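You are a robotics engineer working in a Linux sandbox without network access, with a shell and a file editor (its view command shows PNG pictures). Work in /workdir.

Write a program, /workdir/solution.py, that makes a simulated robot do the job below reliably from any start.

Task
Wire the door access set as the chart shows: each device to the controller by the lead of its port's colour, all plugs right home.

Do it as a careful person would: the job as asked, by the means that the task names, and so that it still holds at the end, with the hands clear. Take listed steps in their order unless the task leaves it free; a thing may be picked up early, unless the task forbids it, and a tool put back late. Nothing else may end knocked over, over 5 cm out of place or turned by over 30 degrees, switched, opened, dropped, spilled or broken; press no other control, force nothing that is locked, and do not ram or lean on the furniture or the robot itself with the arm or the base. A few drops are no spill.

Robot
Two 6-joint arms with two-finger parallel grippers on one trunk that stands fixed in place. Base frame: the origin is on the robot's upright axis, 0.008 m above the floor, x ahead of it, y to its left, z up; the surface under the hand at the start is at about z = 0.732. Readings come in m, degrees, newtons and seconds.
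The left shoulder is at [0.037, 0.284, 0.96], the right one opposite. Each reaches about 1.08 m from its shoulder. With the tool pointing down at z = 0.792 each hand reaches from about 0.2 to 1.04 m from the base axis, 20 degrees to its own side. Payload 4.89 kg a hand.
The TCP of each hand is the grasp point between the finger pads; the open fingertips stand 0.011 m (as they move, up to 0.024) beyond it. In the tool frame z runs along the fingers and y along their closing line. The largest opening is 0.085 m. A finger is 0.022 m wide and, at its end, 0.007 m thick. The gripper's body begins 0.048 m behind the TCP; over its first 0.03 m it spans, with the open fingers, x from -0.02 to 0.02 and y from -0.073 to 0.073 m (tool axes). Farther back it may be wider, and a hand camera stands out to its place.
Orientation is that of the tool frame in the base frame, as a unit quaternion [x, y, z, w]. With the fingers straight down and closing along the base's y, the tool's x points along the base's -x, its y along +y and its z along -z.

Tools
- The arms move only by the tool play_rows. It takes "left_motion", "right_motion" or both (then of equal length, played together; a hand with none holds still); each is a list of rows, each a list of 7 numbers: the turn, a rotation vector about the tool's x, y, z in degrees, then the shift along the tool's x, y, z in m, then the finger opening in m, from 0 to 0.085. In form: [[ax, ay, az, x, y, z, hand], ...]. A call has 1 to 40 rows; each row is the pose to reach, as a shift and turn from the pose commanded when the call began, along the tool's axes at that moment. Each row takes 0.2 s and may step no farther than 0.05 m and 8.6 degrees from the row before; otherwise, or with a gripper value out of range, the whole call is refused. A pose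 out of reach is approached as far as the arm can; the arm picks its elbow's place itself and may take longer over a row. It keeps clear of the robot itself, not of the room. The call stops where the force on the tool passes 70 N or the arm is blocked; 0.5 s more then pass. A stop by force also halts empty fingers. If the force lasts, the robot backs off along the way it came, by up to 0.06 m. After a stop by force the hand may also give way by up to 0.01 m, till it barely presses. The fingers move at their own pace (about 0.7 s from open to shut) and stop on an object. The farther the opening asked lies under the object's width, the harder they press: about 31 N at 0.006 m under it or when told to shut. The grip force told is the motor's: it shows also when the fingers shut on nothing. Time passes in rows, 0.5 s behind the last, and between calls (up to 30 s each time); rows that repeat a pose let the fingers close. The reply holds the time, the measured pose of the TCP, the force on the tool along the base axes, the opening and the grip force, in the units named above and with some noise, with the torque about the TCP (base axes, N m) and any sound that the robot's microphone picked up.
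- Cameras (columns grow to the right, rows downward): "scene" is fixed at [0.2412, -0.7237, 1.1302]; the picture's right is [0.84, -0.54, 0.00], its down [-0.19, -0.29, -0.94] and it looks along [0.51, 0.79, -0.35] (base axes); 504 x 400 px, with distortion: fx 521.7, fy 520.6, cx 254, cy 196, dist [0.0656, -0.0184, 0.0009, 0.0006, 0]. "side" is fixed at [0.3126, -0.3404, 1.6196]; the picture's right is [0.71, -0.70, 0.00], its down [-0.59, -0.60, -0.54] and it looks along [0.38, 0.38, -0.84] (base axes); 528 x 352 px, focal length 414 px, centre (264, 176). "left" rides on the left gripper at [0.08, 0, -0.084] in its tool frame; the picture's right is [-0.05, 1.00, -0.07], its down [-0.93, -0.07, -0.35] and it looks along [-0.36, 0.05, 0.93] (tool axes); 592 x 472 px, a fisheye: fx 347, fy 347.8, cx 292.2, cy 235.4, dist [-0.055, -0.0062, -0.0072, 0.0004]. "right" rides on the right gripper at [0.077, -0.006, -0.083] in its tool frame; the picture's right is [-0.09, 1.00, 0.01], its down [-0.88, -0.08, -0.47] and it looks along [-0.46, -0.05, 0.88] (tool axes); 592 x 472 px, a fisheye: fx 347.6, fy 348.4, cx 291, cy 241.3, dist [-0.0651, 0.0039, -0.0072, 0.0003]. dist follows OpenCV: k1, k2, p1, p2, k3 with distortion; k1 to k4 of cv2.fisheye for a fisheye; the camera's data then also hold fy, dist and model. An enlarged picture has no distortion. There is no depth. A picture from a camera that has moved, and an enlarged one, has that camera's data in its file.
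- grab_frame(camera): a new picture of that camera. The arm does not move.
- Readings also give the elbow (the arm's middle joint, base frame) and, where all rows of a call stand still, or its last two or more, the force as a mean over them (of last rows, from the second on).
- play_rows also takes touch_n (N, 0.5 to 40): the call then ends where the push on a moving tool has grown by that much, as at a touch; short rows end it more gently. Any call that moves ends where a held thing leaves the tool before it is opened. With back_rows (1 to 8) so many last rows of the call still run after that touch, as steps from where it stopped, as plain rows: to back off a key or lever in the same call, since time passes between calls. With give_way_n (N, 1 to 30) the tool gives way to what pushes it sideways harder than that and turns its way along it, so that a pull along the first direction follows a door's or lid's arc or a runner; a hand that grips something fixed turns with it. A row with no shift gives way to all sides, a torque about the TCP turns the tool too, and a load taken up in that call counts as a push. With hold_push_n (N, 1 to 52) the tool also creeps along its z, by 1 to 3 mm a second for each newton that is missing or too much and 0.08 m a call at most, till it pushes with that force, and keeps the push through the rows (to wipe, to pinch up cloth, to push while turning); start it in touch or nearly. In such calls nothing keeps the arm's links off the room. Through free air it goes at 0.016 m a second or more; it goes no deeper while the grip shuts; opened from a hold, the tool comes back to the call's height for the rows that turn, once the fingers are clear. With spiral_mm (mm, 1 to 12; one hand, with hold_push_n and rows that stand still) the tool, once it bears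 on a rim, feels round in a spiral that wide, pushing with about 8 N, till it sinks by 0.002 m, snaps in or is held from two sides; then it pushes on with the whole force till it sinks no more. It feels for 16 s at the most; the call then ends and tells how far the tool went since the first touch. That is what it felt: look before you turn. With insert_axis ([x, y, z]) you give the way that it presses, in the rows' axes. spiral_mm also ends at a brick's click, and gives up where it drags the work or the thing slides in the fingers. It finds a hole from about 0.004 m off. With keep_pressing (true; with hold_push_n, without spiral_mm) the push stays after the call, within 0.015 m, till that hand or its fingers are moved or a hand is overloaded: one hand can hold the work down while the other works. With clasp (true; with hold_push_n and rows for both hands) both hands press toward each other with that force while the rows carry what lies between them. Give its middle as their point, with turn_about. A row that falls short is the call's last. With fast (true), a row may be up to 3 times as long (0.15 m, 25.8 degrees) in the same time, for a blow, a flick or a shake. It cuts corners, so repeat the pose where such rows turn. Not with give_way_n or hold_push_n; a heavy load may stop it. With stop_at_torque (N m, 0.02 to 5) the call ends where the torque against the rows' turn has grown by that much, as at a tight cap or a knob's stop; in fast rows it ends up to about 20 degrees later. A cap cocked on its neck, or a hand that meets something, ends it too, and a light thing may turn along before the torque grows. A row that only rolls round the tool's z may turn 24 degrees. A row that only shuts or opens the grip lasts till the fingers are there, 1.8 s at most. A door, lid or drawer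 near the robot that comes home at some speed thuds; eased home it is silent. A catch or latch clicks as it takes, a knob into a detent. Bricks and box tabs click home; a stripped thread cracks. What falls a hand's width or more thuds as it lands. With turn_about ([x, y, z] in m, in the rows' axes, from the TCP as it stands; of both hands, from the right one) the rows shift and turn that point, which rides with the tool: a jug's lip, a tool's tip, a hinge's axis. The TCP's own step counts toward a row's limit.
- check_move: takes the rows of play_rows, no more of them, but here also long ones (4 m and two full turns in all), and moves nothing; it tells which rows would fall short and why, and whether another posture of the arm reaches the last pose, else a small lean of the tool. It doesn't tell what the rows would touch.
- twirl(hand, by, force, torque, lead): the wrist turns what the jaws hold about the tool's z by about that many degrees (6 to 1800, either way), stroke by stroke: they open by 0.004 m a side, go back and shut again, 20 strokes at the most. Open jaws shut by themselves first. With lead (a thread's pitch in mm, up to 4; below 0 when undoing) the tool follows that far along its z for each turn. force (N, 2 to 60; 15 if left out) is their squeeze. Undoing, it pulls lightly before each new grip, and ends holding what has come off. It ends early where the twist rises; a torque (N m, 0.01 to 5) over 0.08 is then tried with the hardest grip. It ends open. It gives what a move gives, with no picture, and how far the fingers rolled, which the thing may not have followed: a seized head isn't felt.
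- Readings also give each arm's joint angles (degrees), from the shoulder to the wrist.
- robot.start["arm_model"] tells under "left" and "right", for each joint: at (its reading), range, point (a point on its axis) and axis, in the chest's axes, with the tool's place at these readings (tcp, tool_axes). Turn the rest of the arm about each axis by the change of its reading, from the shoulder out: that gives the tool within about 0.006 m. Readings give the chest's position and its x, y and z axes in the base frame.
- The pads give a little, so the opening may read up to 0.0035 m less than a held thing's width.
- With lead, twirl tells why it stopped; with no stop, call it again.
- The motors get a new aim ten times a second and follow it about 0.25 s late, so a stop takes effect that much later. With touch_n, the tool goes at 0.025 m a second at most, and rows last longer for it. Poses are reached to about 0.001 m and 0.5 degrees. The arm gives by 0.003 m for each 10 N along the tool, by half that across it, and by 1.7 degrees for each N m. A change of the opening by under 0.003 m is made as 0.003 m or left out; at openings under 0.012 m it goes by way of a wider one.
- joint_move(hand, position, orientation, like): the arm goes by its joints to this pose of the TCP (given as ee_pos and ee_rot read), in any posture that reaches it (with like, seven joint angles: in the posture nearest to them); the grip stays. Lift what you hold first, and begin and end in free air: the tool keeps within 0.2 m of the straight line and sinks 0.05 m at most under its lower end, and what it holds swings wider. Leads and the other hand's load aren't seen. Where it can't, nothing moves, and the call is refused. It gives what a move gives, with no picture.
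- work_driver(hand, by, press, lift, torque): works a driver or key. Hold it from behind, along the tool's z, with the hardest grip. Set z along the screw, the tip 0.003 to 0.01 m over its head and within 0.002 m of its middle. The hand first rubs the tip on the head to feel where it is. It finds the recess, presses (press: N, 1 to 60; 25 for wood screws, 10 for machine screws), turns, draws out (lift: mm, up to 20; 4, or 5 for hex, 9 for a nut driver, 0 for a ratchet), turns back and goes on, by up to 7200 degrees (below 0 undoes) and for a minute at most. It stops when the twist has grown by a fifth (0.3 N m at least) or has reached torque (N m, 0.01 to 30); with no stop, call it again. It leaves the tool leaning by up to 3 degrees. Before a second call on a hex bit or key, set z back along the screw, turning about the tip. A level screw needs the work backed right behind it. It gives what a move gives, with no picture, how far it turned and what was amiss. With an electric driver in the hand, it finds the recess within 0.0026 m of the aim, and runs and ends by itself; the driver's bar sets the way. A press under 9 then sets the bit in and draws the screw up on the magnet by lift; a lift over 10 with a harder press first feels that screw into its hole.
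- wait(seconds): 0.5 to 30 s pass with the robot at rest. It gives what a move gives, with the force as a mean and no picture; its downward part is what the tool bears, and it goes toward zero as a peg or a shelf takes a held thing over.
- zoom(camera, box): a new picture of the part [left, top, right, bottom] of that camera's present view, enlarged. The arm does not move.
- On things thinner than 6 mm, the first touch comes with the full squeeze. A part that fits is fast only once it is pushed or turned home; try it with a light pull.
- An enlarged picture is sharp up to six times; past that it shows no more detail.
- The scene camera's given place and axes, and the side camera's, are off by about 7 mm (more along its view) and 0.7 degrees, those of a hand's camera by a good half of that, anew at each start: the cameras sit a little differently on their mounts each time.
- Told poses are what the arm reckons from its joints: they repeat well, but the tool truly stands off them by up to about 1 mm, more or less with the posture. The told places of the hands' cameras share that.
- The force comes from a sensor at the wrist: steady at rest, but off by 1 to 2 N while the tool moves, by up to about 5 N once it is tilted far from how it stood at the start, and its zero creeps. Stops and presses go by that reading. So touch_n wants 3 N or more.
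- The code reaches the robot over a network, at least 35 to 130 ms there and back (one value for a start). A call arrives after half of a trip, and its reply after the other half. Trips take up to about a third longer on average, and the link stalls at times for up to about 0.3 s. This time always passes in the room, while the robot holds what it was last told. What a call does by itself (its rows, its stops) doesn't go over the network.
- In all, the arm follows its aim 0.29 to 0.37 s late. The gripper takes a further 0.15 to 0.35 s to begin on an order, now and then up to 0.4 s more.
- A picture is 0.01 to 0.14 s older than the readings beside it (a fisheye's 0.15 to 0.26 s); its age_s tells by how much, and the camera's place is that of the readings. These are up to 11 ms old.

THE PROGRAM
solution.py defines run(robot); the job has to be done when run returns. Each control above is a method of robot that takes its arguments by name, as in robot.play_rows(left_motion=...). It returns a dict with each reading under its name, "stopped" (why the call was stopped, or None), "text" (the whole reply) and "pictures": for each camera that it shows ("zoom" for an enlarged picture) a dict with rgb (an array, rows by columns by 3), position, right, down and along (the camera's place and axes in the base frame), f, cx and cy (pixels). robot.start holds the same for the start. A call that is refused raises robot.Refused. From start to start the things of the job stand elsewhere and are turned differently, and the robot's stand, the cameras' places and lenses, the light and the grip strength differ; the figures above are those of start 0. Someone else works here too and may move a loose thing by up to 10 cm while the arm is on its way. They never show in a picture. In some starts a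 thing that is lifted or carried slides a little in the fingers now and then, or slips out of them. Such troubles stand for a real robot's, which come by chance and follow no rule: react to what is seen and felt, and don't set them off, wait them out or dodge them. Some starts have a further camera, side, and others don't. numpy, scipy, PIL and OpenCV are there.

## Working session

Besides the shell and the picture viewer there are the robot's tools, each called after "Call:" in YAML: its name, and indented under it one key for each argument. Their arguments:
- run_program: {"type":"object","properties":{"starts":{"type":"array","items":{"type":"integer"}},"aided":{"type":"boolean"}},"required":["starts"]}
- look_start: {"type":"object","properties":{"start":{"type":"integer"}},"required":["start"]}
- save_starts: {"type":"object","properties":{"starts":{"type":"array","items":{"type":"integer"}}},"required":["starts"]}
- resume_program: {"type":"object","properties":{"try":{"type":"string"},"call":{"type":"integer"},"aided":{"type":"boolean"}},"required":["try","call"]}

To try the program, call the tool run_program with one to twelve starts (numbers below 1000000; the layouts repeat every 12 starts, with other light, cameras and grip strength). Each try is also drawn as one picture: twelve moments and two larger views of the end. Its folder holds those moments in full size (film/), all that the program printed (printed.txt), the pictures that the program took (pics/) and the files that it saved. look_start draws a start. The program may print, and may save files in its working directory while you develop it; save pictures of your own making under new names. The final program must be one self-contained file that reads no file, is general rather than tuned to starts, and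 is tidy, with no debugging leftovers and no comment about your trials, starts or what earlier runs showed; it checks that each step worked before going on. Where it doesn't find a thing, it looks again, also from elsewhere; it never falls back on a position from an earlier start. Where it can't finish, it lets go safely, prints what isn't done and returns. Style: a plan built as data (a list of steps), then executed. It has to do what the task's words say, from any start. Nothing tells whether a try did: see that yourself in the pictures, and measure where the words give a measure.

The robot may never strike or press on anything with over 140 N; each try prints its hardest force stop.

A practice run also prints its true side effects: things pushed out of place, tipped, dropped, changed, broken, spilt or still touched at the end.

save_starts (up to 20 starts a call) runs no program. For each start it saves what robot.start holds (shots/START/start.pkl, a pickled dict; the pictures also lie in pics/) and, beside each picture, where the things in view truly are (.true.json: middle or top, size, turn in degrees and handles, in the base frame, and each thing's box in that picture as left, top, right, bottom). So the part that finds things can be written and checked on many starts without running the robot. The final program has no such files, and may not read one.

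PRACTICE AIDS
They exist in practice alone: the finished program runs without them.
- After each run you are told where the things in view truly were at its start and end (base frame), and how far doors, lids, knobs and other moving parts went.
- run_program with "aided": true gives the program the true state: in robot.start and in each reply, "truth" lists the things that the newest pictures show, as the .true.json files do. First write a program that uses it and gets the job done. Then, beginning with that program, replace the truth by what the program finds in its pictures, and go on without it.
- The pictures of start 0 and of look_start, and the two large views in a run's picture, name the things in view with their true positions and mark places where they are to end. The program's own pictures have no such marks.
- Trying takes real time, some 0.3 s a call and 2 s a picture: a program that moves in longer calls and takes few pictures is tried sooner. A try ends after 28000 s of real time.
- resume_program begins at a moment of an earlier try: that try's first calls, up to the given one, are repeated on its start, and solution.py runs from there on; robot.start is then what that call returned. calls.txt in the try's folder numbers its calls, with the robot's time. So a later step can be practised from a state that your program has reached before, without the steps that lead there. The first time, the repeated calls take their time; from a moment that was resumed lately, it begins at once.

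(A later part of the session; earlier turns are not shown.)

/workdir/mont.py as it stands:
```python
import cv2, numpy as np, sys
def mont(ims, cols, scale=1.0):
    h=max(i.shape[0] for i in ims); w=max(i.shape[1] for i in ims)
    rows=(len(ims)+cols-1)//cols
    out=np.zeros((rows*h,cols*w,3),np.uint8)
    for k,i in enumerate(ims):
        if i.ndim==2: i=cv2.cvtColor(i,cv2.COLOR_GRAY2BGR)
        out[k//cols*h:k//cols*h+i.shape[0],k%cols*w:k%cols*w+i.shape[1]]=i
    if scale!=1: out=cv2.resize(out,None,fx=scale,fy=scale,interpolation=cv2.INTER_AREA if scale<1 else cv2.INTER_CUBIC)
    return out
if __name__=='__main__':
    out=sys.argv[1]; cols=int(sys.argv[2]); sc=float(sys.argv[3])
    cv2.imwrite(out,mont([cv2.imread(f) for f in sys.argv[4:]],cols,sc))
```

View /workdir/v/b.png

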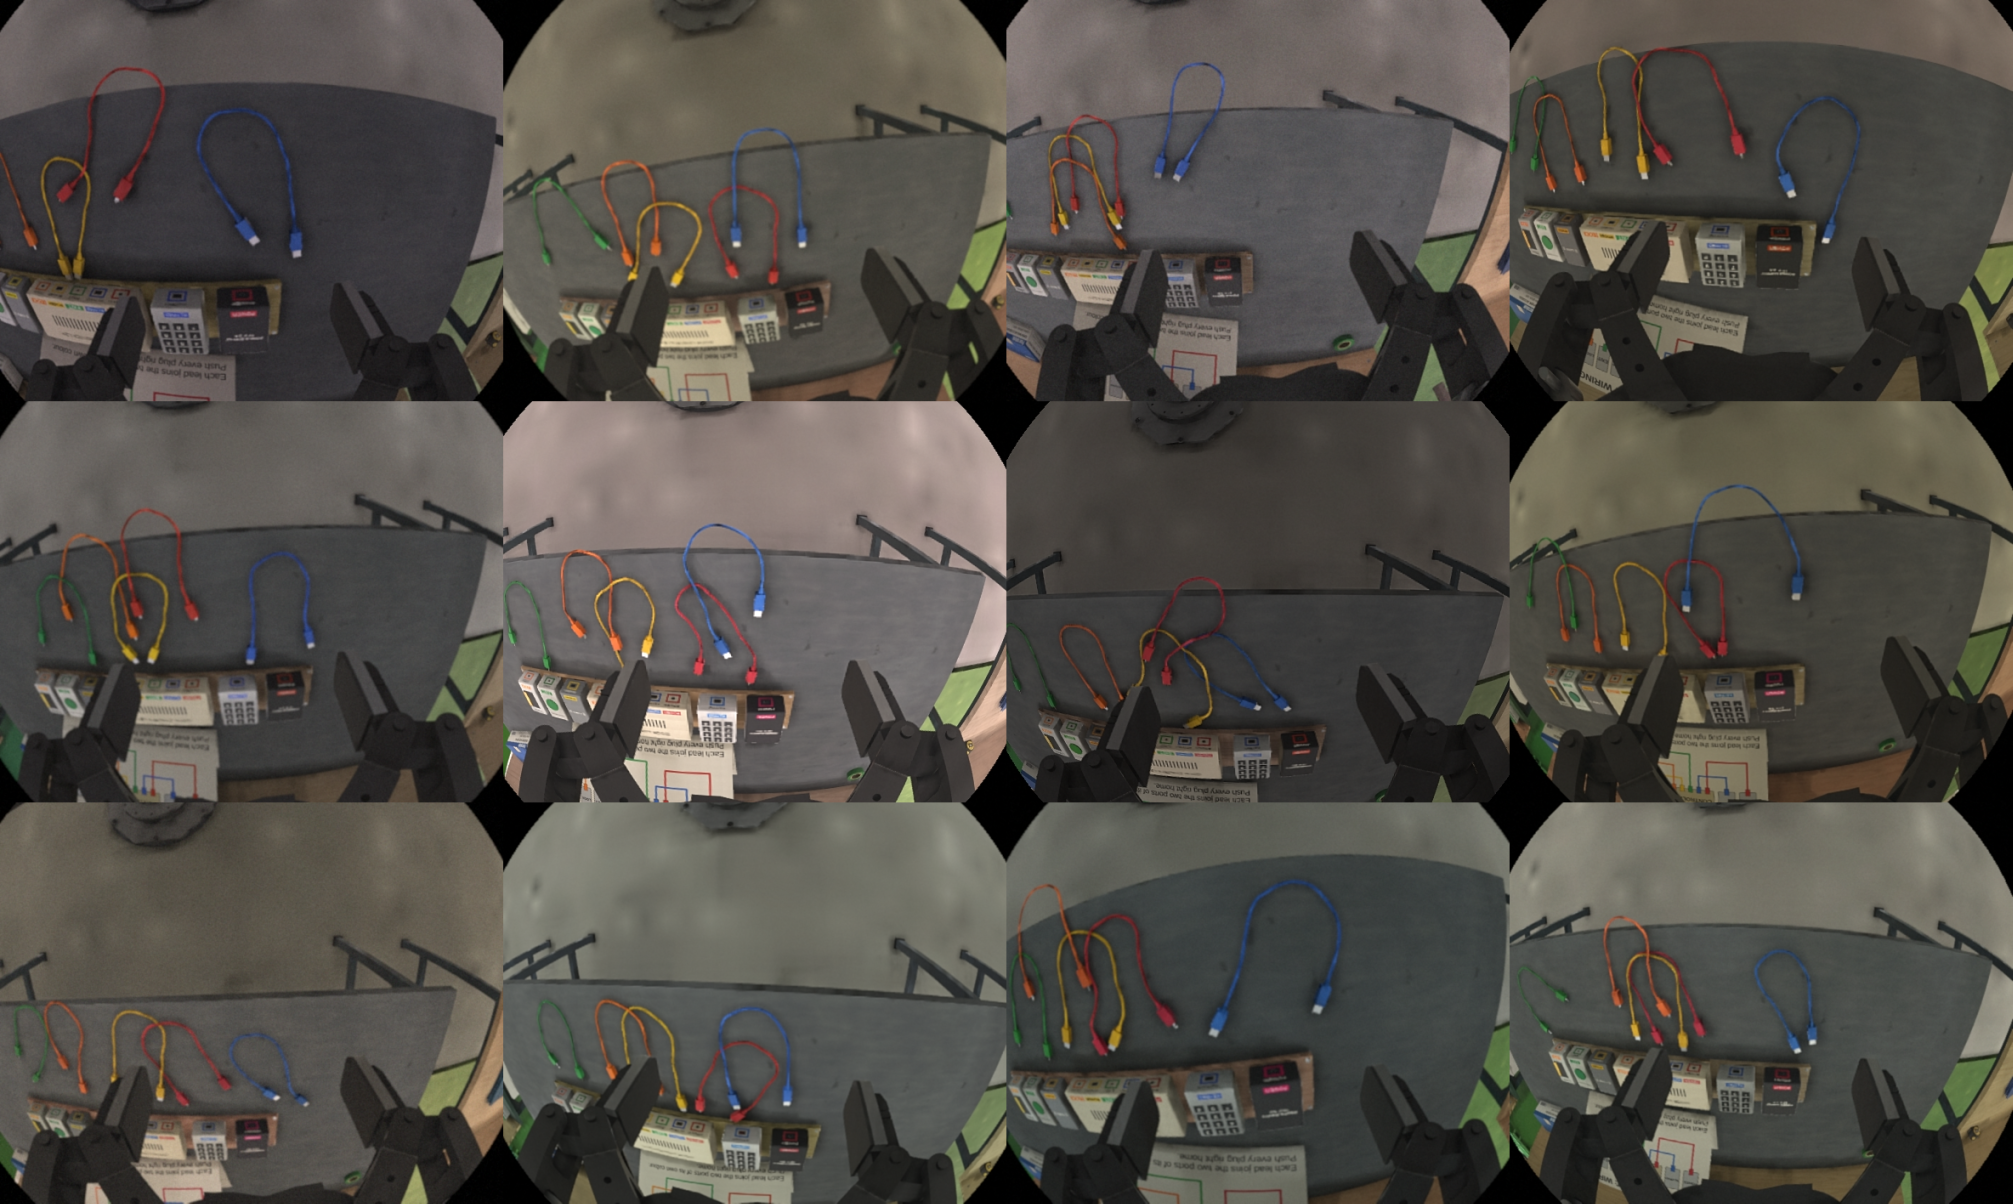

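View /workdir/v/c.png

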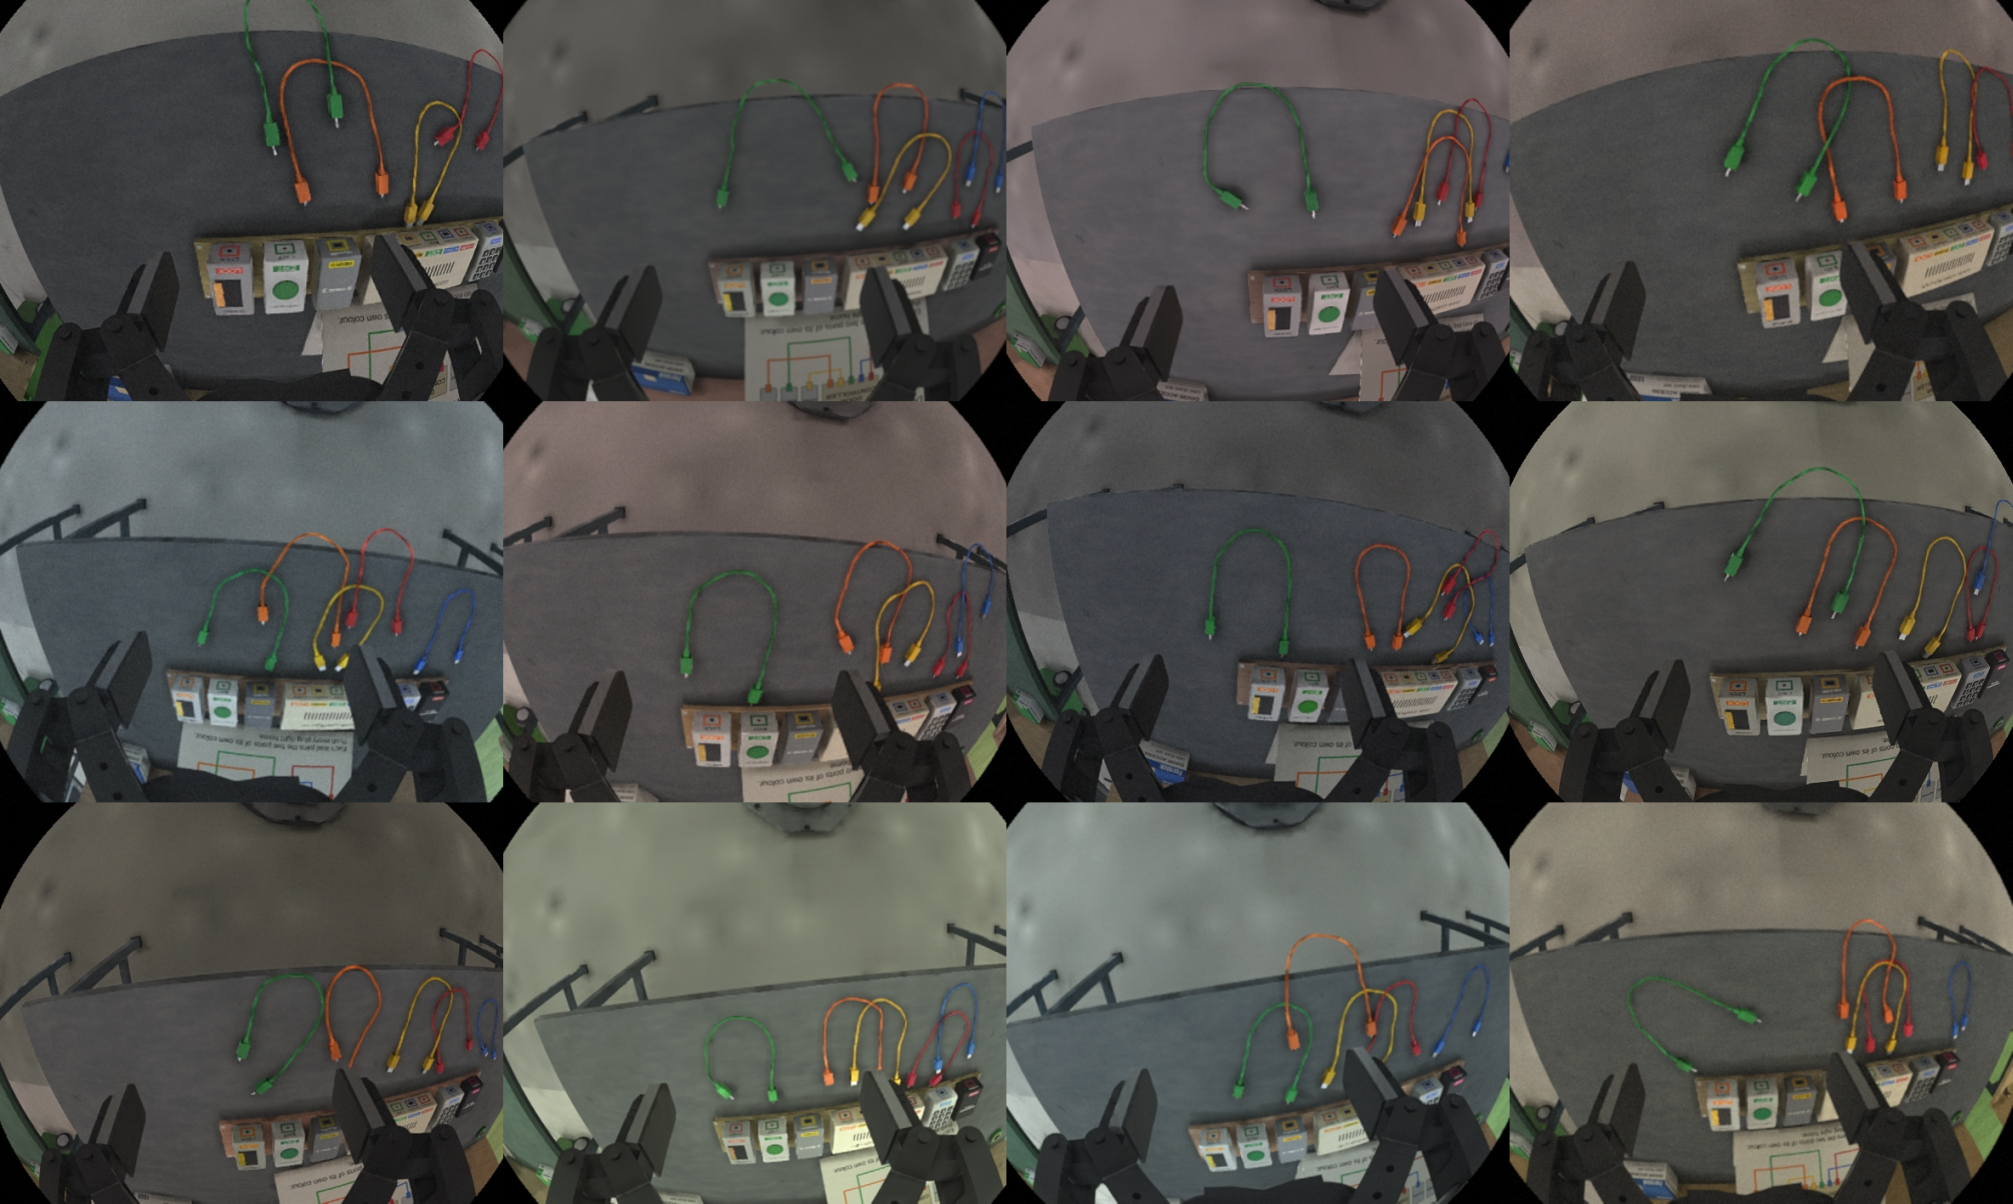

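```bash
cd /workdir; cat > explib.py <<'E'
import numpy as np, cv2, pickle, time
from scipy.spatial.transform import Rotation as Rot, Slerp
DOWN = np.diag([-1.0, 1.0, -1.0])
def tool(yaw=0, pitch=0):
    # pitch>0: fingers point forward
    return Rot.from_euler('z', yaw, degrees=True).as_matrix() @ Rot.from_euler('y', -pitch, degrees=True).as_matrix() @ DOWN
class X:
    def __init__(s, robot):
        s.r = robot; s.last = robot.start; s.w = {'left': s.last['left_width'], 'right': s.last['right_width']}; s.log = []
    def pose(s, h):
        return np.array(s.last[h + '_ee_pos']), Rot.from_quat(s.last[h + '_ee_rot']).as_matrix()
    def move(s, h, p=None, R=None, w=None, step=0.04, hold=0, **kw):
        p0, R0 = s.pose(h)
        p = p0 if p is None else np.array(p, float); R = R0 if R is None else R
        if w is not None: s.w[h] = w
        rv = Rot.from_matrix(R0.T @ R).as_rotvec(degrees=True); d = R0.T @ (p - p0)
        n = max(1, int(np.ceil(np.linalg.norm(d) / step)), int(np.ceil(np.linalg.norm(rv) / 8)))
        rows = [[*(rv * k / n), *(d * k / n), min(0.085, s.w[h])] for k in range(1, n + 1)]
        rows += [rows[-1]] * hold
        rows = [[float(v) for v in r] for r in rows]
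        s.last = s.r.play_rows(**{h + '_motion': rows}, **kw)
        p1, R1 = s.pose(h)
        print('move', h, np.round(p, 4), 'err mm', np.round((p1 - p) * 1000, 1), 'deg', np.round(Rot.from_matrix(R1 @ R.T).as_rotvec(degrees=True), 2), s.last['stopped'], 'F', s.last[h + '_contact_force'], 'w', s.last[h + '_width'], s.last[h + '_grasp_force'], 't', s.last['clock'], list(s.last.get('pictures', {})))
        return s.last
    def pic(s, cam, box=None, tag=''):
        r = s.r.grab_frame(camera=cam) if box is None else s.r.zoom(camera=cam, box=[int(v) for v in box])
        p = list(r['pictures'].values())[0]
        s.log.append(dict(tag=tag, cam=cam, box=box, pic=p, rd={k: v for k, v in r.items() if k != 'pictures'}, last={k: v for k, v in s.last.items() if k != 'pictures'}))
        return p
    def save(s):
        pickle.dump(s.log, open('log.pkl', 'wb'))
def project(c, P):
    P = np.atleast_2d(P) - c['position']
    x, y, z = P @ c['right'], P @ c['down'], P @ c['along']
    fy = c.get('fy', c['f'])
    if c.get('model') == 'fisheye':
        r = np.hypot(x, y) + 1e-12; t = np.arctan2(r, z); k = c['dist']
        td = t * (1 + k[0] * t**2 + k[1] * t**4 + k[2] * t**6 + k[3] * t**8)
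        a, b = x / r * td, y / r * td
    else:
        a, b = x / z, y / z
        if c.get('model') == 'radial':
            k1, k2, p1, p2, k3 = c['dist']; r2 = a * a + b * b; g = 1 + k1 * r2 + k2 * r2**2 + k3 * r2**3
            a, b = a * g + 2 * p1 * a * b + p2 * (r2 + 2 * a * a), b * g + p1 * (r2 + 2 * b * b) + 2 * p2 * a * b
    return np.stack([c['cx'] + c['f'] * a, c['cy'] + fy * b], -1)
E
cat explib.py > solution.py; cat >> solution.py <<'E'
def run(robot):
    x = X(robot)
    print([a for a in dir(robot) if not a.startswith('_')])
    r = x.move('left', [0.80, 0.05, 0.83], tool(0, 20))
    print(r['text']); print(list(r))
    c = x.pic('left', tag='board')
    print(x.log[-1]['rd'])
    x.pic('left', [150, 150, 446, 386], tag='z2')
    print(x.log[-1]['rd'], {k: v for k, v in x.log[-1]['pic'].items() if k != 'rgb'}, x.log[-1]['pic']['rgb'].shape)
    x.pic('left', [0, 150, 200, 350], tag='z3')
    print({k: v for k, v in x.log[-1]['pic'].items() if k != 'rgb'}, x.log[-1]['pic']['rgb'].shape)
    x.move('left', [0.80, -0.03, 0.80], tool(0, 35))
    x.pic('left'); x.pic('left', [150, 150, 446, 386], tag='z2')
    for P in ([0.77, 0.198, 0.739], [0.794, 0.266, 0.739], [0.701, 0.04, 0.739], [0.822, -0.085, 0.739], [0.768, -0.161, 0.739]):
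        x.move('left', np.array(P) + [0.04, 0.03 if P[1] < -0.1 else 0, 0.10], tool(0, 0))
        c = x.pic('left')
        u, v = project(c, np.array(P))[0]
        x.pic('left', [u - 75, v - 60, u + 75, v + 60])
    x.save()
E
```

```text
(no output)
```

Call:
run_program:
  starts: [0]
  aided: true

```text
start 0: the program ran to its end; ended at 13 s after 22 calls; force stops 0; side effects: none; picture: runs/002_start0/film.png
truly, at the start (base frame, m): blue lead middle [0.678, 0.205, 0.735]; blue plug middle [0.794, 0.266, 0.739], turned -85.0 degrees; blue plug middle [0.77, 0.198, 0.739], turned -59.0 degrees; red lead middle [0.61, 0.044, 0.735]; red plug middle [0.701, 0.04, 0.739], turned -130.0 degrees; red plug middle [0.698, -0.055, 0.739], turned -147.0 degrees; yellow lead middle [0.717, -0.066, 0.735]; yellow plug middle [0.822, -0.072, 0.739], turned -114.0 degrees; yellow plug middle [0.824, -0.101, 0.739], turned -89.0 degrees; orange lead middle [0.665, -0.238, 0.735]; orange plug middle [0.768, -0.161, 0.739], turned -82.0 degrees; orange plug middle [0.772, -0.277, 0.739], turned -78.0 degrees; green lead middle [0.569, -0.288, 0.733]; green plug middle [0.663, -0.233, 0.739], turned -85.0 degrees; green plug middle [0.695, -0.313, 0.739], turned -85.0 degrees
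truly, at the end (base frame, m): blue lead middle [0.678, 0.205, 0.735]; blue plug middle [0.794, 0.266, 0.739], turned -85.0 degrees; blue plug middle [0.77, 0.198, 0.739], turned -59.0 degrees; red lead middle [0.61, 0.044, 0.735]; red plug middle [0.701, 0.04, 0.739], turned -130.0 degrees; red plug middle [0.698, -0.055, 0.739], turned -147.0 degrees; yellow lead middle [0.717, -0.066, 0.735]; yellow plug middle [0.822, -0.072, 0.739], turned -114.0 degrees; yellow plug middle [0.824, -0.101, 0.739], turned -89.0 degrees; orange lead middle [0.665, -0.238, 0.735]; orange plug middle [0.768, -0.161, 0.739], turned -82.0 degrees; orange plug middle [0.772, -0.277, 0.739], turned -78.0 degrees; green lead middle [0.569, -0.288, 0.733]; green plug middle [0.663, -0.233, 0.739], turned -85.0 degrees; green plug middle [0.695, -0.313, 0.739], turned -85.0 degrees; wiring chart middle [1.103, -0.051, 0.862], turned -98.0 degrees
[0.732, 0.746]}, {'name': 'yellow plug', 'centre': [0.824, -0.101, 0.739], 'size': [0.016, 0.014, 0.052], 'yaw': -89.0, 'tilt': 90, 'foot_top_z': [0.732, 0.746]}, {'name': 'orange lead', 'centre': [0.665, -0.238, 0.735], 'corners': [[0.75, -0.282, 0.739], [0.746, -0.164, 0.739], [0.618, -0.204, 0.734], [0.618, -0.288, 0.734]], 'top_z': 0.739}, {'name': 'orange plug', 'centre': [0.768, -0.161, 0.739], 'size': [0.016, 0.014, 0.049], 'yaw': -82.0, 'tilt': 90, 'foot_top_z': [0.732, 0.746]}, {'name': 'orange plug', 'centre': [0.772, -0.277, 0.739], 'size': [0.016, 0.014, 0.049], 'yaw': -78.0, 'tilt': 90, 'foot_top_z': [0.732, 0.746]}, {'name': 'green lead', 'centre': [0.569, -0.288, 0.733], 'corners': [[0.67, -0.315, 0.739], [0.638, -0.235, 0.74], [0.506, -0.27, 0.727], [0.515, -0.324, 0.729]], 'top_z': 0.74}, {'name': 'green plug', 'centre': [0.663, -0.233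, 0.739], 'size': [0.016, 0.014, 0.053], 'yaw': -85.0, 'tilt': 89, 'foot_top_z': [0.732, 0.747]}, {'name': 'green plug', 'centre': [0.695, -0.313, 0.739], 'size': [0.016, 0.014, 0.053], 'yaw': -85.0, 'tilt': 90, 'foot_top_z': [0.732, 0.746]}, {'name': 'wiring chart', 'centre': [1.103, -0.051, 0.862], 'size': [0.409, 0.188, 0.259], 'yaw': -98.0, 'tilt': 0, 'foot_top_z': [0.732, 0.991]}]} {'position': array([0.6965, 0.0495, 0.8828]), 'right': array([0.0152, 0.9966, 0.0816]), 'down': array([ 0.7572, -0.0648,  0.6499]), 'along': array([ 0.653 ,  0.0519, -0.7556]), 'f': 588.1, 'cx': 282.0, 'cy': 225.1, 'age_s': 0.203} (592, 592, 3)
{'position': array([0.6964, 0.0494, 0.8827]), 'right': array([0.0154, 0.9966, 0.0816]), 'down': array([ 0.757 , -0.0649,  0.6502]), 'along': array([ 0.6532,  0.0518, -0.7554]), 'f': 554.4, 'cx': 743.4, 'cy': 254.3, 'age_s': 0.173} (592, 592, 3)
move left [ 0.8  -0.03  0.8 ] err mm [-0.9  0.2 -0.4] deg [-0.14 -0.02  0.07] None F [-1.0, 0.8, 0.1] w 0.0851 0.0 t 3.7 []
move left [0.81  0.198 0.839] err mm [ 1.2 -0.1  1.4] deg [ 0.   -0.23 -0.11] None F [0.1, -0.6, 1.1] w 0.0851 0.1 t 5.8 []
move left [0.834 0.266 0.839] err mm [-0.3 -0.1 -1.1] deg [-0.11  0.   -0.11] None F [-0.1, 0.0, 0.4] w 0.0851 0.1 t 7.1 []
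move left [0.741 0.04  0.839] err mm [ 0.  -0.2 -0.3] deg [ 0.11 -0.23 -0.11] None F [1.3, -0.6, 0.3] w 0.0851 0.0 t 9.4 []
move left [ 0.862 -0.085  0.839] err mm [-22.1  22.5  -1.5] deg [ 0.23  0.11 -0.11] None F [-0.7, -0.9, 1.3] w 0.0851 0.1 t 11.3 []
move left [ 0.808 -0.131  0.839] err mm [18.7 44.4  0.2] deg [ 0.   -0.46  0.34] None F [1.4, -0.8, 0.5] w 0.0851 0.0 t 12.4 []
```

```bash
cd /workdir; ls runs/002_start0 runs/002_start0/pics; cut -c1-900 runs/002_start0/printed.txt | head -40; cut -c1-250 runs/002_start0/calls.txt; python3 mont.py v/a.png 3 1 $(ls runs/002_start0/pics/*.png | grep -v 000_ | head -5);  python3 mont.py v/b.png 4 0.8 $(ls runs/002_start0/pics/*.png | grep -v 000_ | tail -10)
```

```text
runs/002_start0:
calls.txt
film
film.png
log.pkl
pics
printed.txt
solution.py

runs/002_start0/pics:
000_left.json
000_left.png
000_right.json
000_right.png
000_scene.json
000_scene.png
000_side.json
000_side.png
002_left.json
002_left.png
003_zoom.json
003_zoom.png
004_zoom.json
004_zoom.png
006_left.json
006_left.png
007_zoom.json
007_zoom.png
010_left.json
010_left.png
011_zoom.json
011_zoom.png
013_left.json
013_left.png
014_zoom.json
014_zoom.png
016_left.json
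016_left.png
017_zoom.json
017_zoom.png
020_left.json
020_left.png
021_zoom.json
021_zoom.png
023_left.json
023_left.png
024_zoom.json
024_zoom.png
['Refused', 'start']
move left [0.8  0.05 0.83] err mm [0.5 0.1 0.4] deg [-0.02  0.08  0.11] None F [-0.8, 0.5, 0.6] w 0.0851 0.1 t 2.2 []
clock: 2.2
left_ee_pos: [0.8005, 0.0501, 0.8304]
left_ee_rot: [-0.001, 0.985, 0.0, 0.173]
left_contact_force: [-0.8, 0.5, 0.6]
left_wrist_torque: [-0.07, -0.1, -0.03]
left_width: 0.0851
left_grasp_force: 0.1
left_joint angles: [19.1, 48.8, 0.0, 74.3, 142.0, 96.5, 18.2]
left_elbow: [0.36, 0.3089, 1.2399]
right_ee_pos: [0.6829, -0.3291, 1.0051]
right_ee_rot: [0.0, 1.0, 0.0, 0.0]
right_contact_force: [0.2, 0.0, 0.0]
right_wrist_torque: [-0.02, 0.03, 0.01]
right_width: 0.0851
right_grasp_force: 0.0
right_joint angles: [-4.0, 19.2, 0.0, 87.7, 107.0, 90.0, -3.9]
right_elbow: [0.2002, -0.4228, 1.3611]
left joints allow a turn about the tool's z of: [190.0, -150.0]
chest position: [0.0, 0.0, 0.9598]
chest axes: [[1.0, -0.0001, -0.0001], [0.0001, 1.0, 0.0001], [0.0001, -0.0001, 1.0]]
['stopped', 'text', 'clock', 'left_ee_pos', 'left_ee_rot', 'left_contact_force', 'left_wrist_torque', 'left_width', 'left_grasp_force', 'left_joint angles', 'left_elbow', 'right_ee_pos', 'right_ee_rot', 'right_contact_force', 'right_wrist_torque', 'right_width', 'right_grasp_force', 'right_joint angles', 'right_elbow', "left joints allow a turn about the tool's z of", 'chest position', 'chest axes', 'truth', 'pictures']
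{'stopped': None, 'text': 'taken', 'taken': '', 'truth': [{'name': 'blue lead', 'centre': [0.678, 0.205, 0.735], 'corners': [[0.749, 0.185, 0.739], [0.77, 0.264, 0.739], [0.62, 0.217, 0.734], [0.639, 0.149, 0.734]], 'top_z': 0.739}, {'name': 'blue plug', 'centre': [0.794, 0.266, 0.739], 'size': [0.016, 0.014, 0.052], 'yaw': -85.0, 'tilt': 90, 'foot_top_z': [0.732, 0.746]}, {'name': 'blue plug', 'centre': [0.77, 0.198, 0.739], 'size': [0.016, 0.014, 0.052], 'yaw': -59.0, 'tilt': 90, 'foot_top_z': [0.732, 0.746]}, {'name': 'red lead', 'centre': [0.61, 0.044, 0.735], 'corners': [[0.684, 0.054, 0.739], [0.576, 0.103, 0.734], [0.548, 0.038, 0.733], [0.686, -0.036, 0.739]], 'top_z': 0.739}, {'name': 'red plug', 'centre': [0.701, 0.04, 0.739], 'size': [0.016, 0.014, 0.049], 'yaw': -130.0, 'tilt': 90, 'foot_top_z': [0.732, 0.746]}, {'name': 'red plug', 'centre': [0.698, -0.055, 0.739], 'size': [
{'stopped': None, 'text': '1.69 times; it has an f, cx and cy of its own', '1.69 times; it has an f, cx and cy of its own': '', 'truth': [{'name': 'blue lead', 'centre': [0.678, 0.205, 0.735], 'corners': [[0.749, 0.185, 0.739], [0.77, 0.264, 0.739], [0.62, 0.217, 0.734], [0.639, 0.149, 0.734]], 'top_z': 0.739}, {'name': 'blue plug', 'centre': [0.794, 0.266, 0.739], 'size': [0.016, 0.014, 0.052], 'yaw': -85.0, 'tilt': 90, 'foot_top_z': [0.732, 0.746]}, {'name': 'blue plug', 'centre': [0.77, 0.198, 0.739], 'size': [0.016, 0.014, 0.052], 'yaw': -59.0, 'tilt': 90, 'foot_top_z': [0.732, 0.746]}, {'name': 'red lead', 'centre': [0.61, 0.044, 0.735], 'corners': [[0.684, 0.054, 0.739], [0.576, 0.103, 0.734], [0.548, 0.038, 0.733], [0.686, -0.036, 0.739]], 'top_z': 0.739}, {'name': 'red plug', 'centre': [0.701, 0.04, 0.739], 'size': [0.016, 0.014, 0.049], 'yaw': -130.0, 'tilt': 90, 'foot_top_z': [
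{'position': array([0.6964, 0.0494, 0.8827]), 'right': array([0.0154, 0.9966, 0.0816]), 'down': array([ 0.757 , -0.0649,  0.6502]), 'along': array([ 0.6532,  0.0518, -0.7554]), 'f': 554.4, 'cx': 743.4, 'cy': 254.3, 'age_s': 0.173} (592, 592, 3)
move left [ 0.8  -0.03  0.8 ] err mm [-0.9  0.2 -0.4] deg [-0.14 -0.02  0.07] None F [-1.0, 0.8, 0.1] w 0.0851 0.0 t 3.7 []
move left [0.81  0.198 0.839] err mm [ 1.2 -0.1  1.4] deg [ 0.   -0.23 -0.11] None F [0.1, -0.6, 1.1] w 0.0851 0.1 t 5.8 []
move left [0.834 0.266 0.839] err mm [-0.3 -0.1 -1.1] deg [-0.11  0.   -0.11] None F [-0.1, 0.0, 0.4] w 0.0851 0.1 t 7.1 []
move left [0.741 0.04  0.839] err mm [ 0.  -0.2 -0.3] deg [ 0.11 -0.23 -0.11] None F [1.3, -0.6, 0.3] w 0.0851 0.0 t 9.4 []
move left [ 0.862 -0.085  0.839] err mm [-22.1  22.5  -1.5] deg [ 0.23  0.11 -0.11] None F [-0.7, -0.9, 1.3] w 0.0851 0.1 t 11.3 []
move left [ 0.808 -0.131  0.839] err mm [18.7 44.4  0.2] deg [ 0.   -0.46  0.34] None F [1.4, -0.8, 0.5] w 0.0851 0.0 t 12.4 []
1 2.2 s play_rows
2 2.2 s grab_frame
3 2.3 s zoom
4 2.4 s zoom
5 3.7 s play_rows
6 3.8 s grab_frame
7 3.9 s zoom
8 5.8 s play_rows
9 5.9 s grab_frame
10 6.0 s zoom
11 7.1 s play_rows
12 7.2 s grab_frame
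13 7.2 s zoom
14 9.4 s play_rows
15 9.4 s grab_frame
16 9.5 s zoom
17 11.3 s play_rows
18 11.4 s grab_frame
19 11.4 s zoom
20 12.4 s play_rows
21 12.5 s grab_frame
22 12.5 s zoom
```

View /workdir/v/a.png

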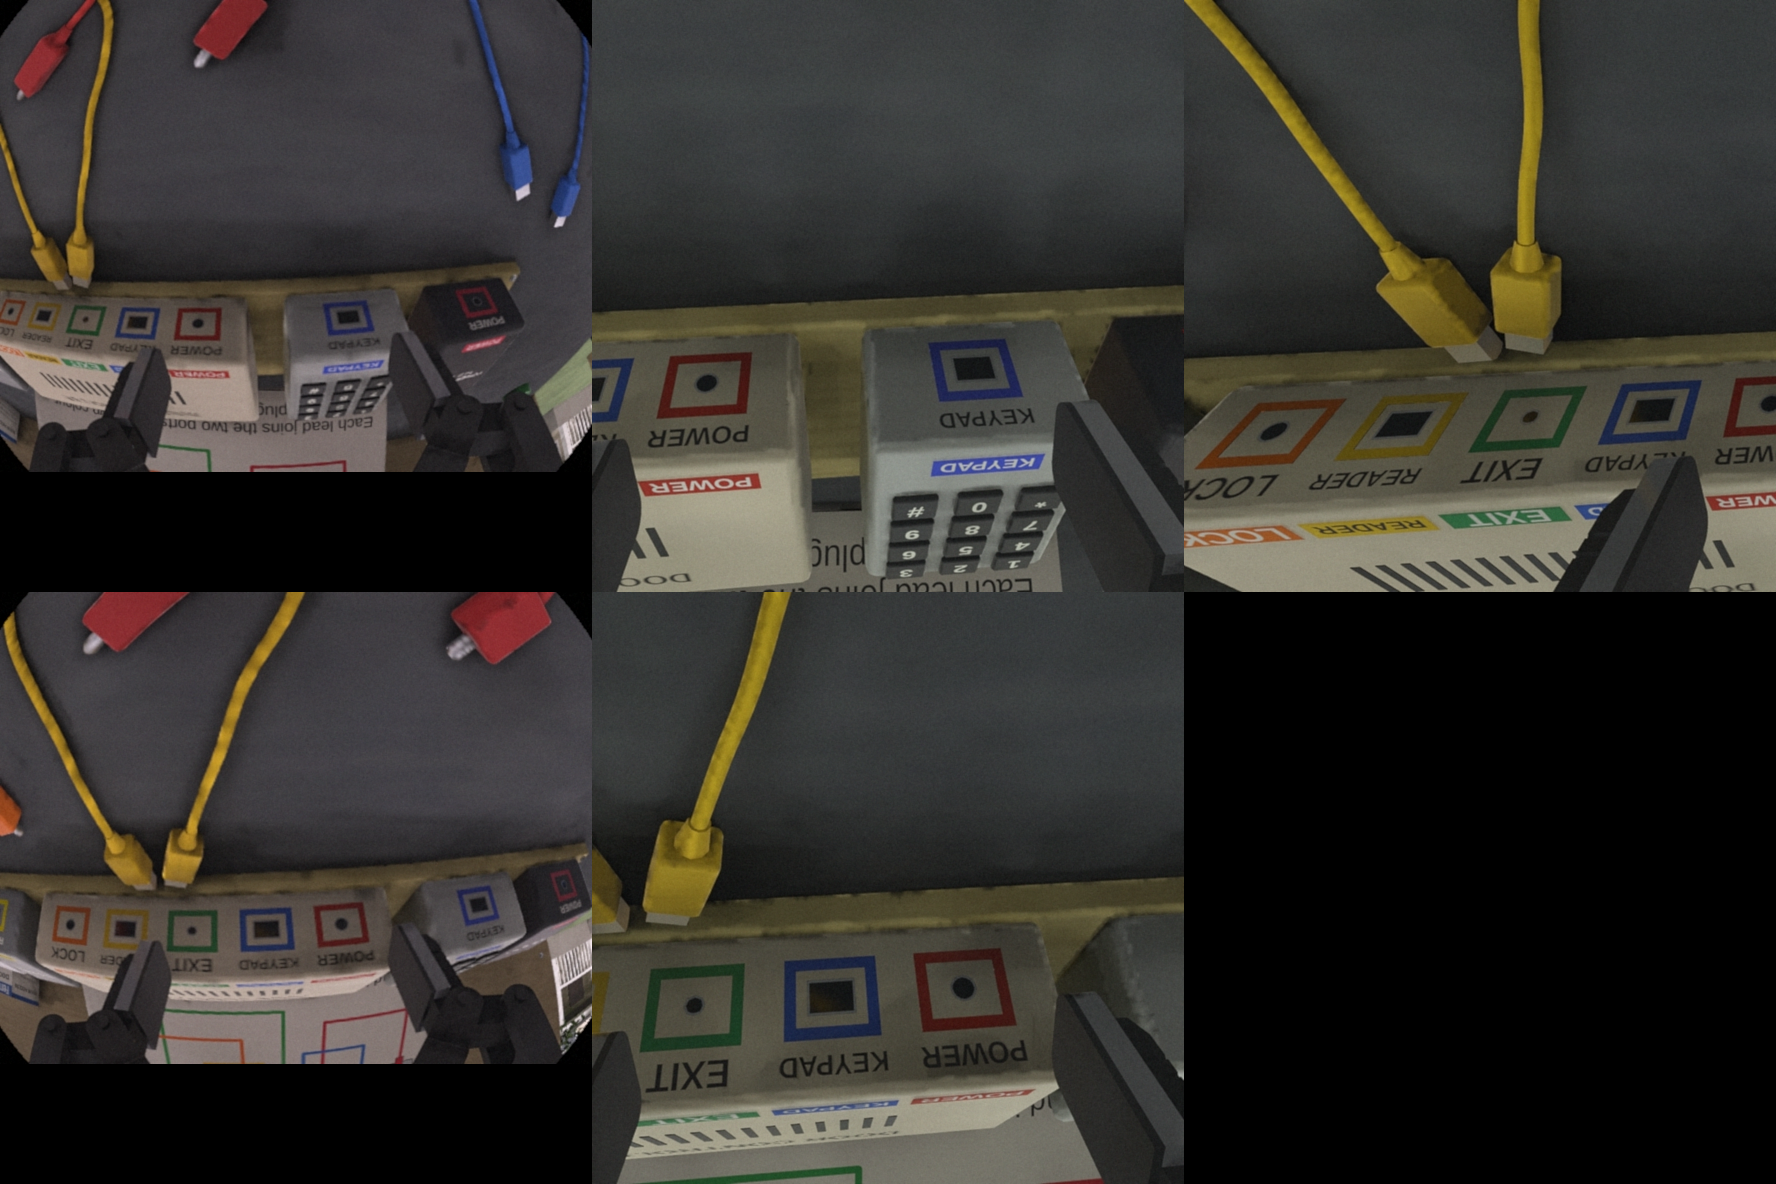

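View /workdir/v/b.png

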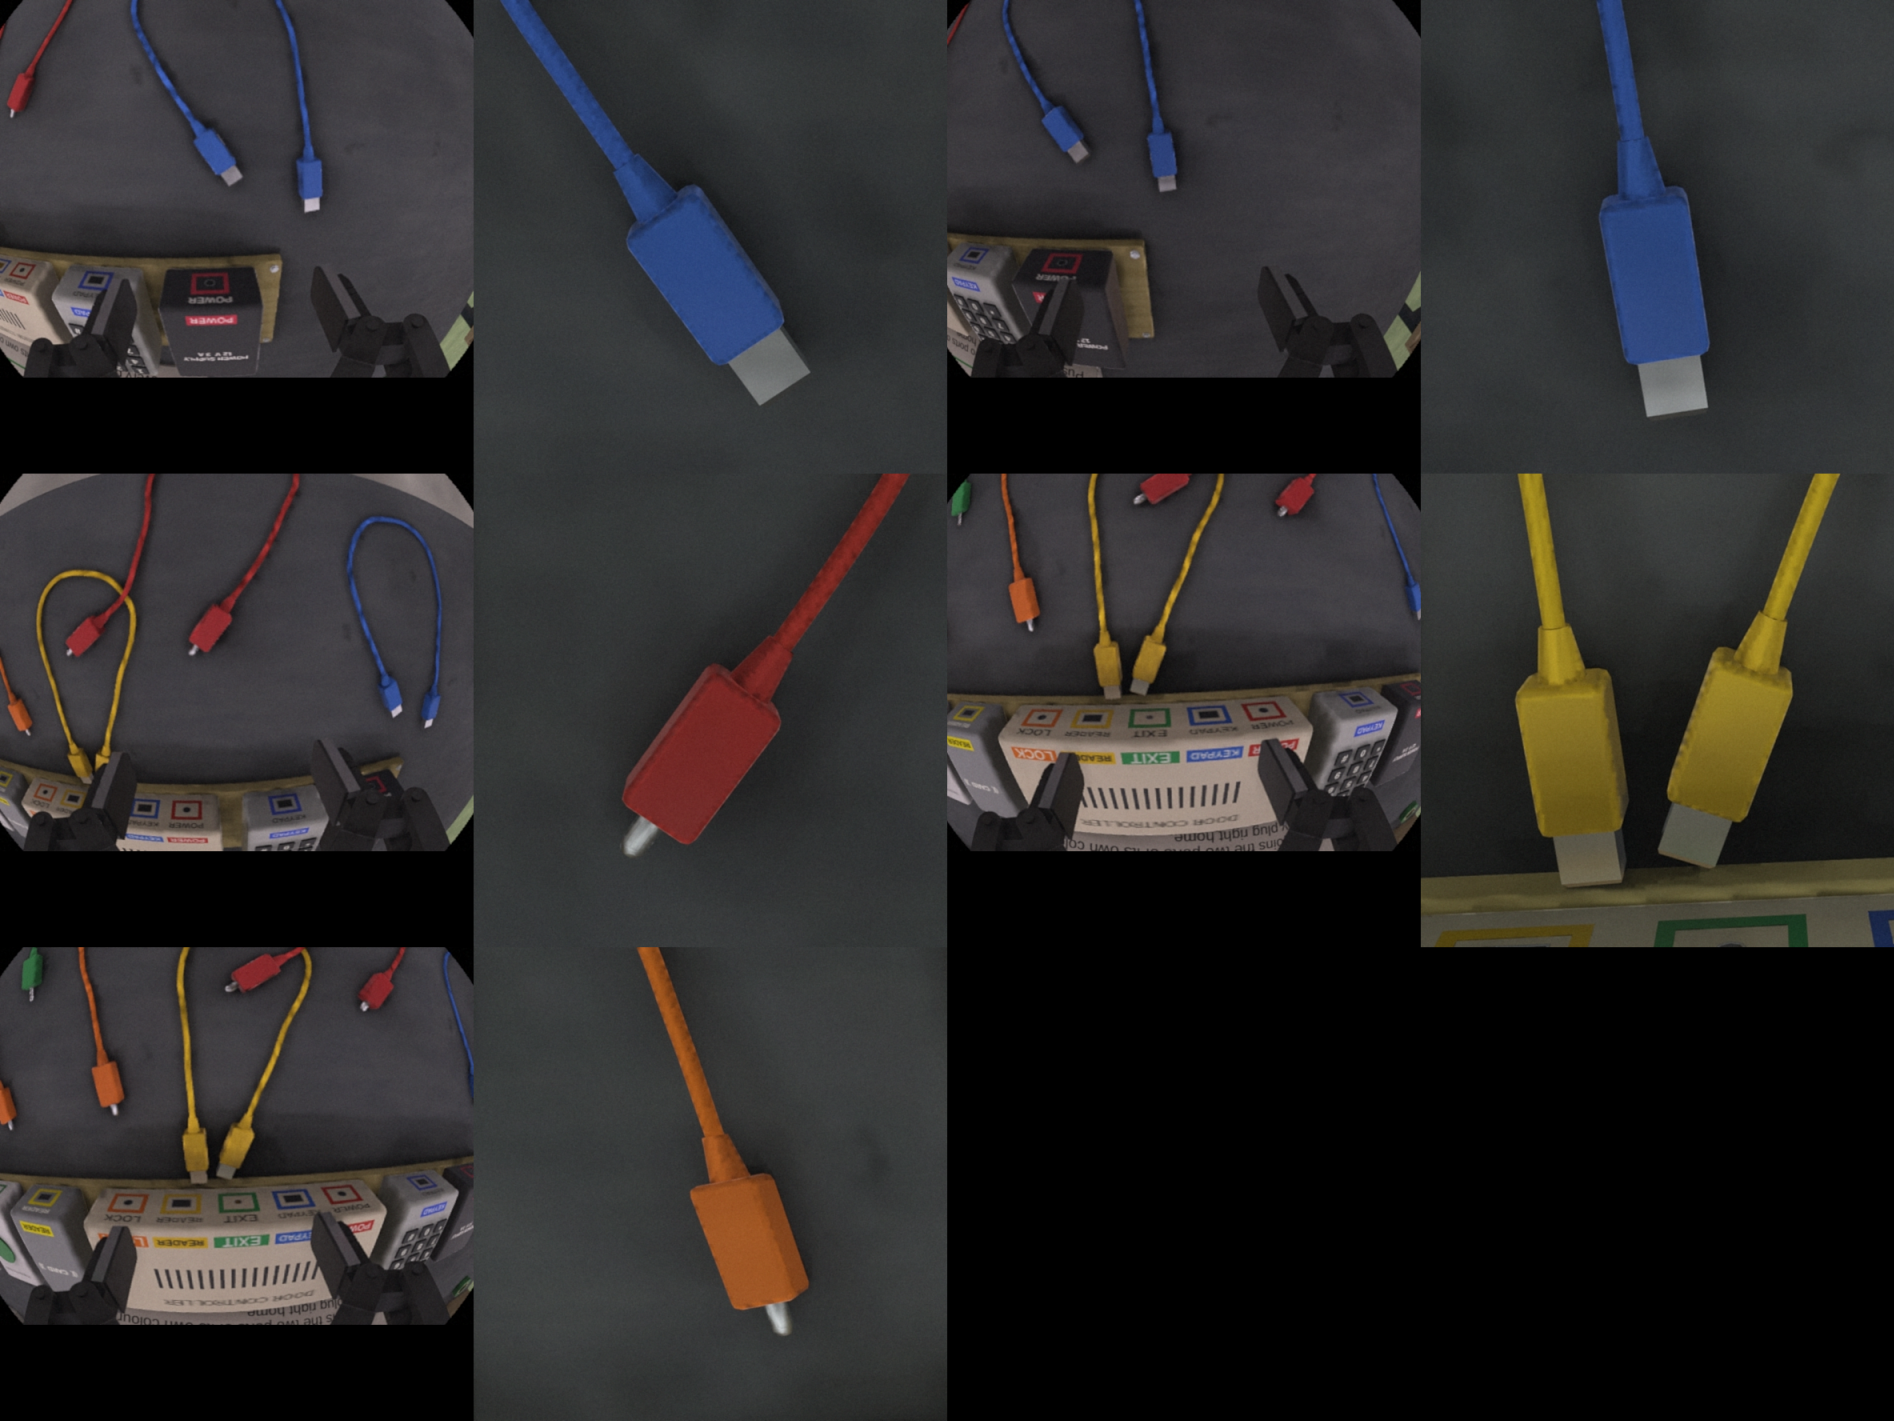

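```bash
cd /workdir; python3 - <<'E'
import pickle
L=pickle.load(open('runs/002_start0/log.pkl','rb'))
print(L[-1]['last']['text'])
for l in L: print(l['box'], {k:v for k,v in l['pic'].items() if k in('f','cx','cy')}, l['rd']['text'])
E
```

```text
clock: 12.4
left_ee_pos: [0.8267, -0.0866, 0.8392]
left_ee_rot: [-0.003, 1.0, 0.0, 0.004]
left_contact_force: [1.4, -0.8, 0.5]
left_wrist_torque: [0.12, 0.21, 0.0]
left_width: 0.0851
left_grasp_force: 0.0
left_joint angles: [25.1, 80.5, 0.0, 2.0, 82.9, 90.1, 25.5]
left_elbow: [0.4372, 0.236, 1.03]
left hand out of reach, approached as far as the arm can: row 1 (row 1: joint 3 at its end (1 is at the shoulder); short by 0.01 m and 0.0 degrees)
right_ee_pos: [0.6829, -0.3288, 1.0052]
right_ee_rot: [0.0, 1.0, 0.0, 0.0]
right_contact_force: [0.0, -0.4, 0.2]
right_wrist_torque: [0.07, -0.02, 0.01]
right_width: 0.0851
right_grasp_force: 0.0
right_joint angles: [-3.9, 19.3, 0.0, 87.7, 106.9, 90.0, -3.9]
right_elbow: [0.2002, -0.4228, 1.3611]
left joints allow a turn about the tool's z of: [200.0, -150.0]
chest position: [-0.0001, 0.0, 0.9598]
chest axes: [[1.0, 0.0, 0.0001], [0.0, 1.0, 0.0001], [-0.0001, -0.0001, 1.0]]
None {'f': 347.0, 'cx': 292.2, 'cy': 235.4} taken
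[150, 150, 446, 386] {'f': 588.1, 'cx': 282.0, 'cy': 225.1} 1.69 times; it has an f, cx and cy of its own
[0, 150, 200, 350] {'f': 554.4, 'cx': 743.4, 'cy': 254.3} 1.60 times; it has an f, cx and cy of its own
None {'f': 347.0, 'cx': 292.2, 'cy': 235.4} taken
[150, 150, 446, 386] {'f': 588.1, 'cx': 282.0, 'cy': 225.1} 1.69 times; it has an f, cx and cy of its own
None {'f': 347.0, 'cx': 292.2, 'cy': 235.4} taken
[np.float64(196.6611492241151), np.float64(120.53512380033851), np.float64(346.6611492241151), np.float64(240.5351238003385)] {'f': 1279.0, 'cx': 382.6, 'cy': 516.1} 3.69 times; it has an f, cx and cy of its own
None {'f': 347.0, 'cx': 292.2, 'cy': 235.4} taken
[np.float64(196.91333864951963), np.float64(123.5043370278917), np.float64(346.91333864951963), np.float64(243.5043370278917)] {'f': 1280.3, 'cx': 382.5, 'cy': 504.6} 3.69 times; it has an f, cx and cy of its own
None {'f': 347.0, 'cx': 292.2, 'cy': 235.4} taken
[np.float64(196.92760752313546), np.float64(123.22462795269078), np.float64(346.92760752313546), np.float64(243.22462795269078)] {'f': 1280.3, 'cx': 382.5, 'cy': 504.6} 3.69 times; it has an f, cx and cy of its own
None {'f': 347.0, 'cx': 292.2, 'cy': 235.4} taken
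[np.float64(158.42267864061617), np.float64(165.55882031695396), np.float64(308.42267864061614), np.float64(285.558820316954)] {'f': 1272.9, 'cx': 532.7, 'cy': 337.9} 3.67 times; it has an f, cx and cy of its own
None {'f': 347.0, 'cx': 292.2, 'cy': 235.4} taken
[np.float64(64.05120321931997), np.float64(100.40167357980013), np.float64(214.05120321931997), np.float64(220.40167357980013)] {'f': 914.5, 'cx': 802.2, 'cy': 554.0} 2.64 times; it has an f, cx and cy of its own
```

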